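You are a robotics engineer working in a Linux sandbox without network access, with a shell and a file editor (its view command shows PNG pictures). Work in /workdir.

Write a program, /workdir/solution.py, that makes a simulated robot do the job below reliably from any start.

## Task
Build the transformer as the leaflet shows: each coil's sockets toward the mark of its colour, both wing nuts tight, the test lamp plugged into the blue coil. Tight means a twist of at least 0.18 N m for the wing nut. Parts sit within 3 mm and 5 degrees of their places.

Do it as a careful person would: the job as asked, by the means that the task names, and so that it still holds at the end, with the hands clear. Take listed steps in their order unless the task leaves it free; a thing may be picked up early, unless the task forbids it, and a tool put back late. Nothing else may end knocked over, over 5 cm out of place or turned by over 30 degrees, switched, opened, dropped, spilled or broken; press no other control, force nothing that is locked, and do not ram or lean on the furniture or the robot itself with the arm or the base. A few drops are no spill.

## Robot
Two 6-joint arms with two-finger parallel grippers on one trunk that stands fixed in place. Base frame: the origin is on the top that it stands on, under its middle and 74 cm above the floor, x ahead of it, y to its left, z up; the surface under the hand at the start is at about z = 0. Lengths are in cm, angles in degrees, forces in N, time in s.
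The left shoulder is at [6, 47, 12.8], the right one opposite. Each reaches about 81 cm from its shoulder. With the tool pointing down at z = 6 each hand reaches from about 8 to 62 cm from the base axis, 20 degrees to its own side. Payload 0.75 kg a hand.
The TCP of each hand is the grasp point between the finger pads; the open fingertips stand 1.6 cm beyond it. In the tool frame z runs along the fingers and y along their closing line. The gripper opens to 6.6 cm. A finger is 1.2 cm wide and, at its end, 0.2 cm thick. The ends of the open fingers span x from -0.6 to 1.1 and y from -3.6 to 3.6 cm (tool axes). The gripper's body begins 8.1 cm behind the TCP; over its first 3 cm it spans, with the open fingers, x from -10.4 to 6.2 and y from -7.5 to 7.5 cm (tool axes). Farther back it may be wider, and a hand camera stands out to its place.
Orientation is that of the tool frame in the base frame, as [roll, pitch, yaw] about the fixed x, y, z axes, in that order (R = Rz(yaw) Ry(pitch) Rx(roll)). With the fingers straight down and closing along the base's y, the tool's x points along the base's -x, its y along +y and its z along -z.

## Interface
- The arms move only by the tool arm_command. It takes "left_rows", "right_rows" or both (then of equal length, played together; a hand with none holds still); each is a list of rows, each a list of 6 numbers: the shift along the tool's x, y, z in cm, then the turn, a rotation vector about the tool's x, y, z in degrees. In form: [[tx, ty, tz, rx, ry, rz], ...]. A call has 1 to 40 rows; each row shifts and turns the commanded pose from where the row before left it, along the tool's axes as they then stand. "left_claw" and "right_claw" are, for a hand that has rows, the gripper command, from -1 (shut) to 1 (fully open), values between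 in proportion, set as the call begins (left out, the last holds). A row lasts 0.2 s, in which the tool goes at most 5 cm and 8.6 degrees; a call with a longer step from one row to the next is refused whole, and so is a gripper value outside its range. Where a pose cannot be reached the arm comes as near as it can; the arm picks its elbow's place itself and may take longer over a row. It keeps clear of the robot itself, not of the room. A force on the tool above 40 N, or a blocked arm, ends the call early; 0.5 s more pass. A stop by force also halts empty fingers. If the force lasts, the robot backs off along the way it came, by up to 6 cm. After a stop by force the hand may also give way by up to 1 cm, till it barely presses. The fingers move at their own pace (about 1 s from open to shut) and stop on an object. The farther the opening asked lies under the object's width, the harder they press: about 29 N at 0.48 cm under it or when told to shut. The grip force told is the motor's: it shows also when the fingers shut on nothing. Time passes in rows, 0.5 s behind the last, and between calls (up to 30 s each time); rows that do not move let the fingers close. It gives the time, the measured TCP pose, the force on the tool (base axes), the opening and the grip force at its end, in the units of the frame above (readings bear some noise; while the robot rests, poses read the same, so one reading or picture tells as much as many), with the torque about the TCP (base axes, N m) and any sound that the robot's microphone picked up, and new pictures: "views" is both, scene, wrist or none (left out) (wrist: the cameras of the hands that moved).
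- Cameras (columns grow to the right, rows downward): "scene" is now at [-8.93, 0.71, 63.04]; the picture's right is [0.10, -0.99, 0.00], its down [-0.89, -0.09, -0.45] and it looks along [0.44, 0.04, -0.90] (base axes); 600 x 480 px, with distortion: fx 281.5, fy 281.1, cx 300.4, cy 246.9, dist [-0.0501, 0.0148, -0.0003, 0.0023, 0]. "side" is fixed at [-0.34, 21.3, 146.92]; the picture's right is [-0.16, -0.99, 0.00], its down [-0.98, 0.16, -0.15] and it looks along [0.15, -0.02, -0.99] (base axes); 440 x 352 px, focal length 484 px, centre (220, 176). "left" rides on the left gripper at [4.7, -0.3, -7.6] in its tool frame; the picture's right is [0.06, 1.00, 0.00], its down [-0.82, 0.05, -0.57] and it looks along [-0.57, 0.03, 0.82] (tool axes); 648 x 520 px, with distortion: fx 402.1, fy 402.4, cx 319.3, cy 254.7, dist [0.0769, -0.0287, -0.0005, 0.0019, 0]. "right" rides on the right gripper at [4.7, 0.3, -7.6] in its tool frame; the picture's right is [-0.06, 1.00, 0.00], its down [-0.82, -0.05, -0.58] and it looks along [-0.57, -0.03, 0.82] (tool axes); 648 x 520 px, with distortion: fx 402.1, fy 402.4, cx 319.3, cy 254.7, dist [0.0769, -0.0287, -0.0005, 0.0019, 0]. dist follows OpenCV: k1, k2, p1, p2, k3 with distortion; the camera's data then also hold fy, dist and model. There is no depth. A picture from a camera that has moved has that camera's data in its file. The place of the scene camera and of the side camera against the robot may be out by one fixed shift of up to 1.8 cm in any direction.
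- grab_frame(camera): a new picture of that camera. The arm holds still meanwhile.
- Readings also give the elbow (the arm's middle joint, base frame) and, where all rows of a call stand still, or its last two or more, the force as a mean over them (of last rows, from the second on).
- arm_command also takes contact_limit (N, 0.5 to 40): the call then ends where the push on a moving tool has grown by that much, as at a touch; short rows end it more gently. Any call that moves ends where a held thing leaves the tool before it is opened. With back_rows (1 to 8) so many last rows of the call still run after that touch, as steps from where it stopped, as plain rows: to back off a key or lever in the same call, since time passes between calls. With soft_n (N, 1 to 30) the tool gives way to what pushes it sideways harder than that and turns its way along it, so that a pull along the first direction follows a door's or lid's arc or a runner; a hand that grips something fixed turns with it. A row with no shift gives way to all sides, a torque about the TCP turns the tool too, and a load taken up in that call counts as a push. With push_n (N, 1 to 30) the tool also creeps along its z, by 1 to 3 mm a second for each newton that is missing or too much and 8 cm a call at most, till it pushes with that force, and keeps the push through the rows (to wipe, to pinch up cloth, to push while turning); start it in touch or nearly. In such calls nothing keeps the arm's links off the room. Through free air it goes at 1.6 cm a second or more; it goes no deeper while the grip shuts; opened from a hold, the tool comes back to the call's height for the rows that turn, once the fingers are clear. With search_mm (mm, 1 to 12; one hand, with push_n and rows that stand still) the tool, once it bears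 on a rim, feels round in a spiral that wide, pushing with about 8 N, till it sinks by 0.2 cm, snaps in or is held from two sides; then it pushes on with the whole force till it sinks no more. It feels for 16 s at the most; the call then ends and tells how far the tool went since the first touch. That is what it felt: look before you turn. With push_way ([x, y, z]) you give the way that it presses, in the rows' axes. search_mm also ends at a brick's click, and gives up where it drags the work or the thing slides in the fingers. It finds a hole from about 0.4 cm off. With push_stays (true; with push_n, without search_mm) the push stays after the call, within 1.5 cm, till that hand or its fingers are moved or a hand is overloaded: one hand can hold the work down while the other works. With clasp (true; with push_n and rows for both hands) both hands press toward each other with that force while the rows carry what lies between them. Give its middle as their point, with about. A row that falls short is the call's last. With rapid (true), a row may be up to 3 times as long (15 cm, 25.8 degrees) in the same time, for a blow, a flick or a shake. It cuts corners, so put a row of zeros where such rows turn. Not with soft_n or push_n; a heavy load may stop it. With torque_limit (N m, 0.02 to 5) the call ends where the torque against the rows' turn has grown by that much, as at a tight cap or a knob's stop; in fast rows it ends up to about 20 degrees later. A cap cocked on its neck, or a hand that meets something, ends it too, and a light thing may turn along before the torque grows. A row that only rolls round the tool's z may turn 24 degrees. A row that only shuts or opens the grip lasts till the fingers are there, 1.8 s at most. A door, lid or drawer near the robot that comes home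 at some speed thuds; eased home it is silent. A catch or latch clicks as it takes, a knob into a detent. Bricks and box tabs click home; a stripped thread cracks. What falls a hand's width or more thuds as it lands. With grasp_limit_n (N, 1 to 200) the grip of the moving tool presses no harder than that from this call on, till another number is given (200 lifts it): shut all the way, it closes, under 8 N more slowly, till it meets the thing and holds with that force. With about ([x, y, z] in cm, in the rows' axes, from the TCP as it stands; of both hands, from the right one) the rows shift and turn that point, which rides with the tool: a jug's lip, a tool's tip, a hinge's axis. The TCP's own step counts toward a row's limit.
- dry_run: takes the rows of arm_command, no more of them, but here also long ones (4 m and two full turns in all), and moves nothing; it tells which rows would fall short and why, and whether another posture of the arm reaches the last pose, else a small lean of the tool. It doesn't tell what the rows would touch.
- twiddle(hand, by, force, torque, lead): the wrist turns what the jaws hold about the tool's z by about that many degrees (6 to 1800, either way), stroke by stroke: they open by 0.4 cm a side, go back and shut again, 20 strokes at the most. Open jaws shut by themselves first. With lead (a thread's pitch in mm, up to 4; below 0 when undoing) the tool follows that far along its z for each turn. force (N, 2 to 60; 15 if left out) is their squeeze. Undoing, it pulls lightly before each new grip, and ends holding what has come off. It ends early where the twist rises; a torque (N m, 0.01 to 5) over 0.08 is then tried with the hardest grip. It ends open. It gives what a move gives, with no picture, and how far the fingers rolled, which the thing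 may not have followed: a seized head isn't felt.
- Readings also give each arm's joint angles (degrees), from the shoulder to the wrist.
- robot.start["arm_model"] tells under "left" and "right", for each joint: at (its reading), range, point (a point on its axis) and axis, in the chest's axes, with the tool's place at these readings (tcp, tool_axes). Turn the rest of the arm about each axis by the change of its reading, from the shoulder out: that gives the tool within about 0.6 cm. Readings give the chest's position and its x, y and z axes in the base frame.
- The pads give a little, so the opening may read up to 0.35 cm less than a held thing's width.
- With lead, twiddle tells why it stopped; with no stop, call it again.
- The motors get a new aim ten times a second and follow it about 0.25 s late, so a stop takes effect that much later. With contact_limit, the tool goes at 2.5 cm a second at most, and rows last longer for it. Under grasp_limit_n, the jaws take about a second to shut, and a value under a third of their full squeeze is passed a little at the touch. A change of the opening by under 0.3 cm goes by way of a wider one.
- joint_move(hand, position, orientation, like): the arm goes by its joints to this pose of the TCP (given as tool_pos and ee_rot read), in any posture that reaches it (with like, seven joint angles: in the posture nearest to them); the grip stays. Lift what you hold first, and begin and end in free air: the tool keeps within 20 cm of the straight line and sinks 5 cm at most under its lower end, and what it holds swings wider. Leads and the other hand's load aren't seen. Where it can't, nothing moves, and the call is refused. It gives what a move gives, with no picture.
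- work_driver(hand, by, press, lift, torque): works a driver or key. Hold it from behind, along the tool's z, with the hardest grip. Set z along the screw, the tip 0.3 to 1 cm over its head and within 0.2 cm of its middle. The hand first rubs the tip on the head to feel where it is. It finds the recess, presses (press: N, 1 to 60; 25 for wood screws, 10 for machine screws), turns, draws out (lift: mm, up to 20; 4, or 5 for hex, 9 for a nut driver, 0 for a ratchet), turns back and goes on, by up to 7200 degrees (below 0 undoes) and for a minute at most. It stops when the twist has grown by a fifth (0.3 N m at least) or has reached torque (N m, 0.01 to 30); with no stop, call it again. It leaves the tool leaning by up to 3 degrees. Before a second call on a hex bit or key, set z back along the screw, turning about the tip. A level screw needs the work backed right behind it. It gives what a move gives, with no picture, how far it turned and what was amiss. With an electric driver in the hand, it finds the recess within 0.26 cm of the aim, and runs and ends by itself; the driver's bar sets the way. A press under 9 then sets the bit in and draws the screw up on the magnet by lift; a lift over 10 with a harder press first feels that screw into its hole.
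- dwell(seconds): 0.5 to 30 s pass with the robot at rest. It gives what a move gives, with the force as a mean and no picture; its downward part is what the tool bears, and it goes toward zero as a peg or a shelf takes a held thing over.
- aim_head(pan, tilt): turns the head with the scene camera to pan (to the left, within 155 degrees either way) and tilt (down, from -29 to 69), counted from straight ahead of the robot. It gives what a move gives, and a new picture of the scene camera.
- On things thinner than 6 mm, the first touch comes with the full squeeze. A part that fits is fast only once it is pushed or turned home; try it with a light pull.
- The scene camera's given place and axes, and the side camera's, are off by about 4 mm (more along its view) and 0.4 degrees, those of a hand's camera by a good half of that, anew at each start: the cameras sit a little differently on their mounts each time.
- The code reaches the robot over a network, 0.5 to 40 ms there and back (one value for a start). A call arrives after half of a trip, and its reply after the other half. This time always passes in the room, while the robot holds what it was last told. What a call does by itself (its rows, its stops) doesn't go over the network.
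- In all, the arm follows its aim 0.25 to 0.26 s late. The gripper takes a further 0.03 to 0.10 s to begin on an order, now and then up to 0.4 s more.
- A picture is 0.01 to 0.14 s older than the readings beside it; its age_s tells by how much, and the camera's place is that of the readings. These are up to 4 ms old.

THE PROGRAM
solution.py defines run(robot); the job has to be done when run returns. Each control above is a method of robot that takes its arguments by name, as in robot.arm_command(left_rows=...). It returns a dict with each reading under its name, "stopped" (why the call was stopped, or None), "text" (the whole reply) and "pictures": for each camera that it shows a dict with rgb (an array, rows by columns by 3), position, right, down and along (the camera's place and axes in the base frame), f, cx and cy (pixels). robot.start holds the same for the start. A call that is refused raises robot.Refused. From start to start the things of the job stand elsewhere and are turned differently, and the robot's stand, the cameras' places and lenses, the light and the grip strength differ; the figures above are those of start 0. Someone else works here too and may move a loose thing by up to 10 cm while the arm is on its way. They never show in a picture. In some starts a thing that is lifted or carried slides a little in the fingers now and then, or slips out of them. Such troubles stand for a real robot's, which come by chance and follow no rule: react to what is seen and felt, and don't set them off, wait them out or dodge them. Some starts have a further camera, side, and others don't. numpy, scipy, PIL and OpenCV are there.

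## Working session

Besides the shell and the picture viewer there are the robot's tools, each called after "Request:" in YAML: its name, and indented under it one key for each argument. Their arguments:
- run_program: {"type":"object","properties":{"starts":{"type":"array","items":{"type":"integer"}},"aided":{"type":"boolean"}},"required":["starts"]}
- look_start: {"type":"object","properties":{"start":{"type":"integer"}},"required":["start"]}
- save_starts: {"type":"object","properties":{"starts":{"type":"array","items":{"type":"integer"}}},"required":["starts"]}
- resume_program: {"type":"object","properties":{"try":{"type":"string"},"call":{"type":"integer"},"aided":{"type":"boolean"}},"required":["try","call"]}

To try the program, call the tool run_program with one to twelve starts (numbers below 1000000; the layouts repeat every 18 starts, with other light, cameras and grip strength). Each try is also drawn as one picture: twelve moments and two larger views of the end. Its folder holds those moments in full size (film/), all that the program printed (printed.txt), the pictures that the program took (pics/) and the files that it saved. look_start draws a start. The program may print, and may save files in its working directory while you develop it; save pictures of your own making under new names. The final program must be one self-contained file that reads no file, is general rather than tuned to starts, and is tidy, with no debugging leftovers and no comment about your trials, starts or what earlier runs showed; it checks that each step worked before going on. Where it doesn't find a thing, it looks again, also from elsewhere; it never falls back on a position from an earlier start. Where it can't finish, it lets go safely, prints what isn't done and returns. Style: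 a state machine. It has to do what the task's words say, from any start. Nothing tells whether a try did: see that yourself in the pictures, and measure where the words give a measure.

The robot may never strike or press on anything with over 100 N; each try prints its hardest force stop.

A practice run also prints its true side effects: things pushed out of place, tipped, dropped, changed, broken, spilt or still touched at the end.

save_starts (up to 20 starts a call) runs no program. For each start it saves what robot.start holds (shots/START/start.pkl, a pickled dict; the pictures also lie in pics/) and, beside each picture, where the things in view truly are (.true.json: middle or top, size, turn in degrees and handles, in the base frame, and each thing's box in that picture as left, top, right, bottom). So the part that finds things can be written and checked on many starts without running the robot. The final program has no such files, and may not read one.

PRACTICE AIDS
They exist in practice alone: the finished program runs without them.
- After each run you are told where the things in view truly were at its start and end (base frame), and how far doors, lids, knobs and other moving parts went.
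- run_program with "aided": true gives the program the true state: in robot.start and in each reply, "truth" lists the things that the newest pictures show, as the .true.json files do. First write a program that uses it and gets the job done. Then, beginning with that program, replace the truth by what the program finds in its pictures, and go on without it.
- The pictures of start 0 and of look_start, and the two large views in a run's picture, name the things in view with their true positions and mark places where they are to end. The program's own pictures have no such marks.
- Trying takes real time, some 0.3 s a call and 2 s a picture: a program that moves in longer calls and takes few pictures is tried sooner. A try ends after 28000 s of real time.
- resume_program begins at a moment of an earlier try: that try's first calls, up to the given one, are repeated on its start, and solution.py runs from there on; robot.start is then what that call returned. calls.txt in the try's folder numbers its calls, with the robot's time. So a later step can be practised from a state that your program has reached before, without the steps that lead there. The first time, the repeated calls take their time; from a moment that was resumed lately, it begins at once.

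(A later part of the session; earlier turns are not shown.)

Request:
run_program:
  starts: [61,62,63,64,65,66,67,68,234,252,271,289]
  aided: false

```text
start 61: the program ran to its end; ended at 746 s after 510 calls; force stops 0; side effects: none; picture: runs/046_start61/film.png
truly, at the start (base frame, cm): iron core middle [35.6, 19.5, 4.6], turned -90.0 degrees; red coil middle [24.5, 22.8, 3.1], turned -82.0 degrees; blue coil middle [24.8, 14.1, 3.1], turned -96.0 degrees; iron yoke middle [38.4, -27.5, 2.0], turned -4.0 degrees; clamp bar middle [29.8, -22.5, 2.2], turned -90.0 degrees; wing nut middle [20.9, -16.0, 2.0], turned -160.0 degrees; wing nut middle [23.3, -21.2, 2.0], turned -160.0 degrees; test lamp middle [22.1, -27.5, 3.8], turned -90.0 degrees; core stand middle [25.3, -2.0, 7.2], turned -90.0 degrees; grey work board middle [30.6, -2.0, 1.3], turned -90.0 degrees; knurled nut middle [21.9, -44.5, 1.7], turned 180.0 degrees; red patch lead middle [37.0, 38.0, 0.2]; red banana plug middle [22.0, 36.0, 0.6], turned 94.0 degrees; air duct middle [52.3, -45.0, 1.7], turned 0.0 degrees; repair board middle [40.1, -50.5, 0.5], turned 0.0 degrees; red banana plug middle [22.0, 40.0, 0.6], turned 117.0 degrees
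truly, at the end (base frame, cm): iron core middle [26.6, -2.1, 6.4], turned 90.0 degrees; red coil middle [25.2, 1.6, 6.9], turned -90.0 degrees; blue coil middle [25.3, -5.7, 6.9], turned -90.0 degrees; iron yoke middle [26.6, -2.0, 10.4], turned 90.0 degrees; clamp bar middle [26.6, -2.0, 11.8], turned -90.0 degrees; wing nut middle [26.6, 5.8, 13.2], turned -170.0 degrees; wing nut middle [26.6, -9.8, 13.2], turned 99.0 degrees; test lamp middle [22.4, -5.7, 7.7], turned -90.0 degrees; red banana plug middle [22.0, 36.0, 0.6], turned 94.0 degrees; red patch lead middle [37.0, 38.0, 0.2]; knurled nut middle [21.9, -44.5, 1.7], turned 180.0 degrees; red banana plug middle [22.0, 40.0, 0.6], turned 117.0 degrees; yellow banana plug middle [22.0, 42.4, 0.6], turned -95.0 degrees; yellow patch lead middle [37.0, 44.4, 0.2]; yellow banana plug middle [22.0, 46.4, 0.6], turned 91.0 degrees; repair board middle [40.1, -50.5, 0.5], turned 0.0 degrees
The transformer is built.

start 62: the program ran to its end; ended at 763 s after 527 calls; force stops 0; side effects: none; picture: runs/046_start62/film.png
truly, at the start (base frame, cm): iron core middle [35.6, 19.5, 4.6], turned -90.0 degrees; red coil middle [24.5, 22.8, 3.1], turned -82.0 degrees; blue coil middle [24.8, 14.1, 3.1], turned -96.0 degrees; iron yoke middle [38.4, -27.5, 2.0], turned -4.0 degrees; clamp bar middle [29.8, -22.5, 2.2], turned -90.0 degrees; wing nut middle [20.9, -16.0, 2.0], turned -160.0 degrees; wing nut middle [23.3, -21.2, 2.0], turned -160.0 degrees; test lamp middle [22.1, -27.5, 3.8], turned -90.0 degrees; core stand middle [25.3, -2.0, 7.2], turned -90.0 degrees; grey work board middle [30.6, -2.0, 1.3], turned -90.0 degrees; red banana plug middle [22.0, 36.0, 0.6], turned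 94.0 degrees; red patch lead middle [37.0, 38.0, 0.2]; red banana plug middle [22.0, 40.0, 0.6], turned 117.0 degrees; transformer leaflet middle [60.6, 36.5, 13.3], turned -90.0 degrees; knurled nut middle [21.9, -44.5, 1.7], turned 180.0 degrees; yellow banana plug middle [22.0, 42.4, 0.6], turned -95.0 degrees
truly, at the end (base frame, cm): iron core middle [26.6, -2.1, 6.4], turned 90.0 degrees; red coil middle [25.3, 1.6, 6.9], turned -89.0 degrees; blue coil middle [25.4, -5.8, 6.9], turned -90.0 degrees; iron yoke middle [26.6, -2.0, 10.4], turned -90.0 degrees; clamp bar middle [26.7, -2.1, 11.8], turned -90.0 degrees; wing nut middle [26.6, 5.7, 13.2], turned -169.0 degrees; wing nut middle [26.6, -9.9, 13.2], turned 99.0 degrees; test lamp middle [22.5, -5.8, 7.7], turned 90.0 degrees; red banana plug middle [22.0, 36.0, 0.6], turned 94.0 degrees; red patch lead middle [37.0, 38.0, 0.2]; knurled nut middle [21.9, -44.5, 1.7], turned 180.0 degrees; red banana plug middle [22.0, 40.0, 0.6], turned 117.0 degrees; yellow banana plug middle [22.0, 42.4, 0.6], turned -95.0 degrees; yellow patch lead middle [37.0, 44.4, 0.2]; yellow banana plug middle [22.0, 46.4, 0.6], turned 91.0 degrees; repair board middle [40.1, -50.5, 0.5], turned 0.0 degrees
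The transformer is built.

start 63: the program ran to its end; ended at 707 s after 497 calls; force stops 0; side effects: none; picture: runs/046_start63/film.png
truly, at the start (base frame, cm): iron core middle [35.6, 19.5, 4.6], turned -90.0 degrees; red coil middle [24.5, 22.8, 3.1], turned -82.0 degrees; blue coil middle [24.8, 14.1, 3.1], turned -96.0 degrees; iron yoke middle [38.4, -27.5, 2.0], turned -4.0 degrees; clamp bar middle [29.8, -22.5, 2.2], turned -90.0 degrees; wing nut middle [20.9, -16.0, 2.0], turned -160.0 degrees; wing nut middle [23.3, -21.2, 2.0], turned -160.0 degrees; test lamp middle [22.1, -27.5, 3.8], turned -90.0 degrees; core stand middle [25.3, -2.0, 7.2], turned -90.0 degrees; grey work board middle [30.6, -2.0, 1.3], turned -90.0 degrees; red banana plug middle [22.0, 36.0, 0.6], turned 94.0 degrees; red patch lead middle [37.0, 38.0, 0.2]; red banana plug middle [22.0, 40.0, 0.6], turned 117.0 degrees; transformer leaflet middle [60.6, 36.5, 13.3], turned -90.0 degrees; yellow banana plug middle [22.0, 42.4, 0.6], turned -95.0 degrees; knurled nut middle [21.9, -44.5, 1.7], turned 180.0 degrees
truly, at the end (base frame, cm): iron core middle [26.6, -2.1, 6.4], turned -90.0 degrees; red coil middle [25.2, 1.5, 6.9], turned -90.0 degrees; blue coil middle [25.3, -5.9, 6.9], turned -90.0 degrees; iron yoke middle [26.6, -2.1, 10.4], turned -90.0 degrees; clamp bar middle [26.7, -2.0, 11.8], turned -90.0 degrees; wing nut middle [26.6, 5.7, 13.2], turned -171.0 degrees; wing nut middle [26.6, -9.9, 13.2], turned 100.0 degrees; test lamp middle [22.4, -5.9, 7.7], turned -90.0 degrees; red banana plug middle [22.0, 36.0, 0.6], turned 94.0 degrees; knurled nut middle [21.9, -44.5, 1.7], turned 180.0 degrees; red patch lead middle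 [37.0, 38.0, 0.2]; red banana plug middle [22.0, 40.0, 0.6], turned 117.0 degrees; yellow banana plug middle [22.0, 42.4, 0.6], turned -95.0 degrees; yellow patch lead middle [37.0, 44.4, 0.2]; yellow banana plug middle [22.0, 46.4, 0.6], turned 91.0 degrees; repair board middle [40.1, -50.5, 0.5], turned 0.0 degrees
The transformer is built.

start 64: the program ran to its end; ended at 727 s after 490 calls; force stops 0; side effects: none; picture: runs/046_start64/film.png
truly, at the start (base frame, cm): iron core middle [35.6, 19.5, 4.6], turned -90.0 degrees; red coil middle [24.5, 22.8, 3.1], turned -82.0 degrees; blue coil middle [24.8, 14.1, 3.1], turned -96.0 degrees; iron yoke middle [38.4, -27.5, 2.0], turned -4.0 degrees; clamp bar middle [29.8, -22.5, 2.2], turned -90.0 degrees; wing nut middle [20.9, -16.0, 2.0], turned -160.0 degrees; wing nut middle [23.3, -21.2, 2.0], turned -160.0 degrees; test lamp middle [22.1, -27.5, 3.8], turned -90.0 degrees; core stand middle [25.3, -2.0, 7.2], turned -90.0 degrees; grey work board middle [30.6, -2.0, 1.3], turned -90.0 degrees; knurled nut middle [21.9, -44.5, 1.7], turned 180.0 degrees; red banana plug middle [22.0, 36.0, 0.6], turned 94.0 degrees; air duct middle [52.3, -45.0, 1.7], turned 0.0 degrees; red patch lead middle [37.0, 38.0, 0.2]; repair board middle [40.1, -50.5, 0.5], turned 0.0 degrees; red banana plug middle [22.0, 40.0, 0.6], turned 117.0 degrees
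truly, at the end (base frame, cm): iron core middle [26.6, -2.0, 6.4], turned 90.0 degrees; red coil middle [25.2, 1.7, 6.9], turned -90.0 degrees; blue coil middle [25.2, -5.8, 6.9], turned -89.0 degrees; iron yoke middle [26.6, -1.9, 10.4], turned -90.0 degrees; clamp bar middle [26.5, -2.1, 11.8], turned -90.0 degrees; wing nut middle [26.6, 5.8, 13.2], turned -171.0 degrees; wing nut middle [26.6, -9.8, 13.2], turned 102.0 degrees; test lamp middle [22.4, -5.8, 7.7], turned -90.0 degrees; red banana plug middle [22.0, 36.0, 0.6], turned 94.0 degrees; knurled nut middle [21.9, -44.5, 1.7], turned 180.0 degrees; red banana plug middle [22.0, 40.0, 0.6], turned 117.0 degrees; red patch lead middle [37.0, 38.0, 0.2]; yellow banana plug middle [22.0, 42.4, 0.6], turned -95.0 degrees; yellow patch lead middle [37.0, 44.4, 0.2]; yellow banana plug middle [22.0, 46.4, 0.6], turned 91.0 degrees; repair board middle [40.1, -50.5, 0.5], turned 0.0 degrees
The transformer is built.

start 65: the program ran to its end; ended at 725 s after 498 calls; force stops 0; side effects: none; picture: runs/046_start65/film.png
truly, at the start (base frame, cm): iron core middle [35.6, 19.5, 4.6], turned -90.0 degrees; red coil middle [24.5, 22.8, 3.1], turned -82.0 degrees; blue coil middle [24.8, 14.1, 3.1], turned -96.0 degrees; iron yoke middle [38.4, -27.5, 2.0], turned -4.0 degrees; clamp bar middle [29.8, -22.5, 2.2], turned -90.0 degrees; wing nut middle [20.9, -16.0, 2.0], turned -160.0 degrees; wing nut middle [23.3, -21.2, 2.0], turned -160.0 degrees; test lamp middle [22.1, -27.5, 3.8], turned -90.0 degrees; core stand middle [25.3, -2.0, 7.2], turned -90.0 degrees; grey work board middle [30.6, -2.0, 1.3], turned -90.0 degrees; red banana plug middle [22.0, 36.0, 0.6],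 turned 94.0 degrees; red patch lead middle [37.0, 38.0, 0.2]; red banana plug middle [22.0, 40.0, 0.6], turned 117.0 degrees; knurled nut middle [21.9, -44.5, 1.7], turned 180.0 degrees; yellow banana plug middle [22.0, 42.4, 0.6], turned -95.0 degrees; transformer leaflet middle [60.6, 36.5, 13.3], turned -90.0 degrees
truly, at the end (base frame, cm): iron core middle [26.6, -2.1, 6.4], turned -90.0 degrees; red coil middle [25.3, 1.6, 6.9], turned -90.0 degrees; blue coil middle [25.3, -5.8, 6.9], turned -90.0 degrees; iron yoke middle [26.6, -2.0, 10.4], turned -90.0 degrees; clamp bar middle [26.6, -2.1, 11.8], turned -90.0 degrees; wing nut middle [26.6, 5.8, 13.2], turned -167.0 degrees; wing nut middle [26.6, -9.8, 13.2], turned 102.0 degrees; test lamp middle [22.4, -5.8, 7.7], turned -90.0 degrees; red banana plug middle [22.0, 36.0, 0.6], turned 94.0 degrees; knurled nut middle [21.9, -44.5, 1.7], turned 180.0 degrees; red patch lead middle [37.0, 38.0, 0.2]; red banana plug middle [22.0, 40.0, 0.6], turned 117.0 degrees; yellow banana plug middle [22.0, 42.4, 0.6], turned -95.0 degrees; yellow patch lead middle [37.0, 44.4, 0.2]; yellow banana plug middle [22.0, 46.4, 0.6], turned 91.0 degrees; repair board middle [40.1, -50.5, 0.5], turned 0.0 degrees
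The transformer is built.

start 66: the program ran to its end; ended at 805 s after 532 calls; force stops 0; side effects: none; picture: runs/046_start66/film.png
truly, at the start (base frame, cm): iron core middle [35.6, 19.5, 4.6], turned -90.0 degrees; red coil middle [24.5, 22.8, 3.1], turned -82.0 degrees; blue coil middle [24.8, 14.1, 3.1], turned -96.0 degrees; iron yoke middle [38.4, -27.5, 2.0], turned -4.0 degrees; clamp bar middle [29.8, -22.5, 2.2], turned -90.0 degrees; wing nut middle [20.9, -16.0, 2.0], turned -160.0 degrees; wing nut middle [23.3, -21.2, 2.0], turned -160.0 degrees; test lamp middle [22.1, -27.5, 3.8], turned -90.0 degrees; core stand middle [25.3, -2.0, 7.2], turned -90.0 degrees; grey work board middle [30.6, -2.0, 1.3], turned -90.0 degrees; red banana plug middle [22.0, 36.0, 0.6], turned 94.0 degrees; red patch lead middle [37.0, 38.0, 0.2]; red banana plug middle [22.0, 40.0, 0.6], turned 117.0 degrees; knurled nut middle [21.9, -44.5, 1.7], turned 180.0 degrees; transformer leaflet middle [60.6, 36.5, 13.3], turned -90.0 degrees; yellow banana plug middle [22.0, 42.4, 0.6], turned -95.0 degrees
truly, at the end (base frame, cm): iron core middle [26.6, -2.0, 6.4], turned -90.0 degrees; red coil middle [25.3, 1.6, 6.9], turned -90.0 degrees; blue coil middle [25.3, -5.8, 6.9], turned -89.0 degrees; iron yoke middle [26.7, -2.0, 10.4], turned 90.0 degrees; clamp bar middle [26.6, -2.0, 11.8], turned -90.0 degrees; wing nut middle [26.6, 5.8, 13.2], turned -173.0 degrees; wing nut middle [26.6, -9.8, 13.2], turned 101.0 degrees; test lamp middle [22.5, -5.8, 7.7], turned 90.0 degrees; red banana plug middle [22.0, 36.0, 0.6], turned 94.0 degrees; red patch lead middle [37.0, 38.0, 0.2]; knurled nut middle [21.9, -44.5, 1.7], turned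 180.0 degrees; red banana plug middle [22.0, 40.0, 0.6], turned 117.0 degrees; yellow banana plug middle [22.0, 42.4, 0.6], turned -95.0 degrees; yellow patch lead middle [37.0, 44.4, 0.2]; yellow banana plug middle [22.0, 46.4, 0.6], turned 91.0 degrees; black banana plug middle [22.0, 48.8, 0.6], turned 112.0 degrees
Trouble at the first nut: the first nut isn't where it was.
The transformer is built.

start 67: the program ran to its end; ended at 782 s after 505 calls; force stops 0; side effects: none; picture: runs/046_start67/film.png
truly, at the start (base frame, cm): iron core middle [35.6, 19.5, 4.6], turned -90.0 degrees; red coil middle [24.5, 22.8, 3.1], turned -82.0 degrees; blue coil middle [24.8, 14.1, 3.1], turned -96.0 degrees; iron yoke middle [38.4, -27.5, 2.0], turned -4.0 degrees; clamp bar middle [29.8, -22.5, 2.2], turned -90.0 degrees; wing nut middle [20.9, -16.0, 2.0], turned -160.0 degrees; wing nut middle [23.3, -21.2, 2.0], turned -160.0 degrees; test lamp middle [22.1, -27.5, 3.8], turned -90.0 degrees; core stand middle [25.3, -2.0, 7.2], turned -90.0 degrees; grey work board middle [30.6, -2.0, 1.3], turned -90.0 degrees; knurled nut middle [21.9, -44.5, 1.7], turned 180.0 degrees; air duct middle [52.3, -45.0, 1.7], turned 0.0 degrees; repair board middle [40.1, -50.5, 0.5], turned 0.0 degrees; red banana plug middle [22.0, 36.0, 0.6], turned 94.0 degrees; red patch lead middle [37.0, 38.0, 0.2]; class computer middle [34.1, -54.0, 3.7], turned 0.0 degrees
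truly, at the end (base frame, cm): iron core middle [26.7, -2.0, 6.4], turned 90.0 degrees; red coil middle [25.3, 1.6, 6.9], turned -90.0 degrees; blue coil middle [25.3, -5.8, 6.9], turned -87.0 degrees; iron yoke middle [26.7, -2.0, 10.4], turned 90.0 degrees; clamp bar middle [26.6, -2.1, 11.8], turned -90.0 degrees; wing nut middle [26.6, 5.8, 13.2], turned -168.0 degrees; wing nut middle [26.6, -9.8, 13.2], turned 102.0 degrees; test lamp middle [22.5, -6.0, 7.7], turned 93.0 degrees; red banana plug middle [22.0, 36.0, 0.6], turned 94.0 degrees; red patch lead middle [37.0, 38.0, 0.2]; knurled nut middle [21.9, -44.5, 1.7], turned 180.0 degrees; red banana plug middle [22.0, 40.0, 0.6], turned 117.0 degrees; yellow banana plug middle [22.0, 42.4, 0.6], turned -95.0 degrees; yellow patch lead middle [37.0, 44.4, 0.2]; yellow banana plug middle [22.0, 46.4, 0.6], turned 91.0 degrees; black banana plug middle [22.0, 48.8, 0.6], turned 112.0 degrees
Trouble at the blue coil: the blue coil isn't where it was.
Trouble at the clamp bar: the right arm was stopped: stopped in row 13 (right hand): the held thing left the tool; the commanded pose is now the measured one.
The transformer is built.

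start 68: the program ran to its end; ended at 737 s after 491 calls; force stops 0; side effects: none; picture: runs/046_start68/film.png
truly, at the start (base frame, cm): iron core middle [35.6, 19.5, 4.6], turned -90.0 degrees; red coil middle [24.5, 22.8, 3.1], turned -82.0 degrees; blue coil middle [24.8, 14.1, 3.1], turned -96.0 degrees; iron yoke middle [38.4, -27.5, 2.0], turned -4.0 degrees; clamp bar middle [29.8, -22.5, 2.2], turned -90.0 degrees; wing nut middle [20.9, -16.0, 2.0], turned -160.0 degrees; wing nut middle [23.3, -21.2, 2.0], turned -160.0 degrees; test lamp middle [22.1, -27.5, 3.8], turned -90.0 degrees; core stand middle [25.3, -2.0, 7.2], turned -90.0 degrees; grey work board middle [30.6, -2.0, 1.3], turned -90.0 degrees; red banana plug middle [22.0, 36.0, 0.6], turned 94.0 degrees; red patch lead middle [37.0, 38.0, 0.2]; knurled nut middle [21.9, -44.5, 1.7], turned 180.0 degrees; red banana plug middle [22.0, 40.0, 0.6], turned 117.0 degrees; transformer leaflet middle [60.6, 36.5, 13.3], turned -90.0 degrees; yellow banana plug middle [22.0, 42.4, 0.6], turned -95.0 degrees
truly, at the end (base frame, cm): iron core middle [26.7, -2.1, 6.4], turned 90.0 degrees; red coil middle [25.3, 1.6, 6.9], turned -90.0 degrees; blue coil middle [25.4, -5.8, 6.9], turned -91.0 degrees; iron yoke middle [26.7, -2.0, 10.4], turned 90.0 degrees; clamp bar middle [26.7, -2.1, 11.8], turned 90.0 degrees; wing nut middle [26.6, 5.8, 13.2], turned -170.0 degrees; wing nut middle [26.6, -9.8, 13.2], turned 101.0 degrees; test lamp middle [22.5, -5.8, 7.7], turned 90.0 degrees; red banana plug middle [22.0, 36.0, 0.6], turned 94.0 degrees; knurled nut middle [21.9, -44.5, 1.7], turned 180.0 degrees; red patch lead middle [37.0, 38.0, 0.2]; red banana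 plug middle [22.0, 40.0, 0.6], turned 117.0 degrees; yellow banana plug middle [22.0, 42.4, 0.6], turned -95.0 degrees; yellow patch lead middle [37.0, 44.4, 0.2]; yellow banana plug middle [22.0, 46.4, 0.6], turned 91.0 degrees; repair board middle [40.1, -50.5, 0.5], turned 0.0 degrees
The transformer is built.

start 234: the program ran to its end; ended at 706 s after 465 calls; force stops 0; side effects: none; picture: runs/046_start234/film.png
truly, at the start (base frame, cm): iron core middle [30.6, 24.5, 4.6], turned -90.0 degrees; red coil middle [19.5, 27.8, 3.1], turned -82.0 degrees; blue coil middle [19.8, 19.1, 3.1], turned -96.0 degrees; iron yoke middle [33.4, -22.5, 2.0], turned -4.0 degrees; clamp bar middle [24.8, -17.5, 2.2], turned -90.0 degrees; wing nut middle [15.9, -11.0, 2.0], turned -160.0 degrees; wing nut middle [18.3, -16.2, 2.0], turned -160.0 degrees; test lamp middle [17.1, -22.5, 3.8], turned -90.0 degrees; grey work board middle [25.6, 3.0, 1.3], turned -90.0 degrees; core stand middle [20.3, 3.0, 7.2], turned -90.0 degrees; transformer leaflet middle [54.9, 41.2, 13.3], turned -89.0 degrees; red patch lead middle [32.0, 43.0, 0.2]; red banana plug middle [17.0, 41.0, 0.6], turned 94.0 degrees; yellow patch lead middle [32.0, 49.4, 0.2]; red banana plug middle [17.0, 45.0, 0.6], turned 117.0 degrees; yellow banana plug middle [17.0, 47.4, 0.6], turned -95.0 degrees
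truly, at the end (base frame, cm): iron core middle [21.6, 3.0, 6.4], turned 90.0 degrees; red coil middle [20.2, 6.8, 6.9], turned -91.0 degrees; blue coil middle [20.3, -0.8, 6.9], turned -90.0 degrees; iron yoke middle [21.6, 3.0, 10.4], turned -90.0 degrees; clamp bar middle [21.6, 3.0, 11.8], turned -90.0 degrees; wing nut middle [21.6, 10.8, 13.2], turned -170.0 degrees; wing nut middle [21.6, -4.8, 13.2], turned 146.0 degrees; test lamp middle [17.4, -0.8, 7.7], turned -90.0 degrees; red banana plug middle [17.0, 41.0, 0.6], turned 94.0 degrees; red patch lead middle [32.0, 43.0, 0.2]; red banana plug middle [17.0, 45.0, 0.6], turned 117.0 degrees; knurled nut middle [16.9, -39.5, 1.7], turned -180.0 degrees; yellow banana plug middle [17.0, 47.4, 0.6], turned -95.0 degrees; yellow patch lead middle [32.0, 49.4, 0.2]; yellow banana plug middle [17.0, 51.4, 0.6], turned 91.0 degrees; repair board middle [35.1, -45.5, 0.5], turned 0.0 degrees
The transformer is built.

start 252: the program ran to its end; ended at 769 s after 529 calls; force stops 0; side effects: none; picture: runs/046_start252/film.png
truly, at the start (base frame, cm): iron core middle [30.6, 24.5, 4.6], turned -90.0 degrees; red coil middle [19.5, 27.8, 3.1], turned -82.0 degrees; blue coil middle [19.8, 19.1, 3.1], turned -96.0 degrees; iron yoke middle [33.4, -22.5, 2.0], turned -4.0 degrees; clamp bar middle [24.8, -17.5, 2.2], turned -90.0 degrees; wing nut middle [15.9, -11.0, 2.0], turned -160.0 degrees; wing nut middle [18.3, -16.2, 2.0], turned -160.0 degrees; test lamp middle [17.1, -22.5, 3.8], turned -90.0 degrees; grey work board middle [25.6, 3.0, 1.3], turned -90.0 degrees; core stand middle [20.4, 3.0, 7.2], turned -90.0 degrees; red patch lead middle [32.0, 43.0, 0.2]; red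 banana plug middle [17.0, 41.0, 0.6], turned 94.0 degrees; transformer leaflet middle [54.9, 41.2, 13.3], turned -89.0 degrees; air duct middle [47.3, -40.0, 1.7], turned 0.0 degrees; red banana plug middle [17.0, 45.0, 0.6], turned 117.0 degrees; knurled nut middle [16.9, -39.5, 1.7], turned 180.0 degrees
truly, at the end (base frame, cm): iron core middle [21.6, 3.0, 6.4], turned 90.0 degrees; red coil middle [20.3, 6.6, 6.9], turned -90.0 degrees; blue coil middle [20.3, -0.8, 6.9], turned -90.0 degrees; iron yoke middle [21.7, 3.0, 10.4], turned -90.0 degrees; clamp bar middle [21.6, 2.9, 11.8], turned -90.0 degrees; wing nut middle [21.7, 10.8, 13.2], turned -176.0 degrees; wing nut middle [21.6, -4.8, 13.2], turned 143.0 degrees; test lamp middle [17.5, -0.7, 7.7], turned 90.0 degrees; red banana plug middle [17.0, 41.0, 0.6], turned 94.0 degrees; knurled nut middle [16.9, -39.5, 1.7], turned 180.0 degrees; red patch lead middle [32.0, 43.0, 0.2]; red banana plug middle [17.0, 45.0, 0.6], turned 117.0 degrees; yellow banana plug middle [17.0, 47.4, 0.6], turned -95.0 degrees; yellow patch lead middle [32.0, 49.4, 0.2]; yellow banana plug middle [17.0, 51.4, 0.6], turned 91.0 degrees; repair board middle [35.1, -45.5, 0.5], turned 0.0 degrees
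Trouble at the red coil: the red coil isn't where it was.
Trouble at the blue coil: the left arm was stopped: stopped in row 8 (left hand): the held thing left the tool; the commanded pose is now the measured one.
The transformer is built.

start 271: the program ran to its end; ended at 760 s after 520 calls; force stops 0; side effects: none; picture: runs/046_start271/film.png
truly, at the start (base frame, cm): iron core middle [35.6, 24.5, 4.6], turned -90.0 degrees; red coil middle [24.5, 27.8, 3.1], turned -82.0 degrees; blue coil middle [24.8, 19.1, 3.1], turned -96.0 degrees; iron yoke middle [38.4, -22.5, 2.0], turned -4.0 degrees; clamp bar middle [29.8, -17.5, 2.2], turned -90.0 degrees; wing nut middle [20.9, -11.0, 2.0], turned -160.0 degrees; wing nut middle [23.3, -16.2, 2.0], turned -160.0 degrees; test lamp middle [22.1, -22.5, 3.8], turned -90.0 degrees; core stand middle [25.4, 3.0, 7.2], turned -90.0 degrees; grey work board middle [30.6, 3.0, 1.3], turned -90.0 degrees; red patch lead middle [37.0, 43.0, 0.2]; red banana plug middle [22.0, 41.0, 0.6], turned 94.0 degrees; transformer leaflet middle [60.1, 39.9, 13.3], turned -90.0 degrees; knurled nut middle [21.9, -39.5, 1.7], turned 180.0 degrees; red banana plug middle [22.0, 45.0, 0.6], turned 117.0 degrees; yellow patch lead middle [37.0, 49.4, 0.2]
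truly, at the end (base frame, cm): iron core middle [26.6, 3.0, 6.4], turned 90.0 degrees; red coil middle [25.3, 6.6, 6.9], turned -90.0 degrees; blue coil middle [25.3, -0.8, 6.9], turned -90.0 degrees; iron yoke middle [26.7, 3.0, 10.4], turned -90.0 degrees; clamp bar middle [26.6, 3.0, 11.8], turned 90.0 degrees; wing nut middle [26.6, 10.8, 13.2], turned -169.0 degrees; wing nut middle [26.6, -4.8, 13.2], turned 101.0 degrees; test lamp middle [22.5, -0.7, 7.7], turned -90.0 degrees; red banana plug middle [22.0, 41.0, 0.6], turned 94.0 degrees; red patch lead middle [37.0, 43.0, 0.2]; red banana plug middle [22.0, 45.0, 0.6], turned 117.0 degrees; knurled nut middle [21.9, -39.5, 1.7], turned 180.0 degrees; yellow banana plug middle [22.0, 47.4, 0.6], turned -95.0 degrees; yellow patch lead middle [37.0, 49.4, 0.2]; yellow banana plug middle [22.0, 51.4, 0.6], turned 91.0 degrees; black banana plug middle [22.0, 53.8, 0.6], turned 112.0 degrees
Trouble at the red coil: the red coil isn't where it was.
The transformer is built.

start 289: the program ran to its end; ended at 725 s after 489 calls; force stops 0; side effects: none; picture: runs/046_start289/film.png
truly, at the start (base frame, cm): iron core middle [35.6, 24.5, 4.6], turned -90.0 degrees; red coil middle [24.5, 27.8, 3.1], turned -82.0 degrees; blue coil middle [24.8, 19.1, 3.1], turned -96.0 degrees; iron yoke middle [38.4, -22.5, 2.0], turned -4.0 degrees; clamp bar middle [29.8, -17.5, 2.2], turned -90.0 degrees; wing nut middle [20.9, -11.0, 2.0], turned -160.0 degrees; wing nut middle [23.3, -16.2, 2.0], turned -160.0 degrees; test lamp middle [22.1, -22.5, 3.8], turned -90.0 degrees; core stand middle [25.4, 3.0, 7.2], turned -90.0 degrees; grey work board middle [30.6, 3.0, 1.3], turned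 -90.0 degrees; red patch lead middle [37.0, 43.0, 0.2]; red banana plug middle [22.0, 41.0, 0.6], turned 94.0 degrees; transformer leaflet middle [60.1, 39.9, 13.3], turned -90.0 degrees; red banana plug middle [22.0, 45.0, 0.6], turned 117.0 degrees; yellow patch lead middle [37.0, 49.4, 0.2]; yellow banana plug middle [22.0, 47.4, 0.6], turned -95.0 degrees
truly, at the end (base frame, cm): iron core middle [26.6, 2.9, 6.4], turned 90.0 degrees; red coil middle [25.3, 6.6, 6.9], turned -90.0 degrees; blue coil middle [25.3, -0.9, 6.9], turned -90.0 degrees; iron yoke middle [26.6, 2.9, 10.4], turned 90.0 degrees; clamp bar middle [26.6, 2.8, 11.8], turned 90.0 degrees; wing nut middle [26.6, 10.7, 13.2], turned -170.0 degrees; wing nut middle [26.6, -4.9, 13.2], turned 100.0 degrees; test lamp middle [22.4, -0.9, 7.7], turned -90.0 degrees; red banana plug middle [22.0, 41.0, 0.6], turned 94.0 degrees; knurled nut middle [21.9, -39.5, 1.7], turned 180.0 degrees; red patch lead middle [37.0, 43.0, 0.2]; red banana plug middle [22.0, 45.0, 0.6], turned 117.0 degrees; yellow banana plug middle [22.0, 47.4, 0.6], turned -95.0 degrees; yellow patch lead middle [37.0, 49.4, 0.2]; yellow banana plug middle [22.0, 51.4, 0.6], turned 91.0 degrees; repair board middle [40.1, -45.5, 0.5], turned 0.0 degrees
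Trouble at the red coil: the red coil isn't where it was.
The transformer is built.
```

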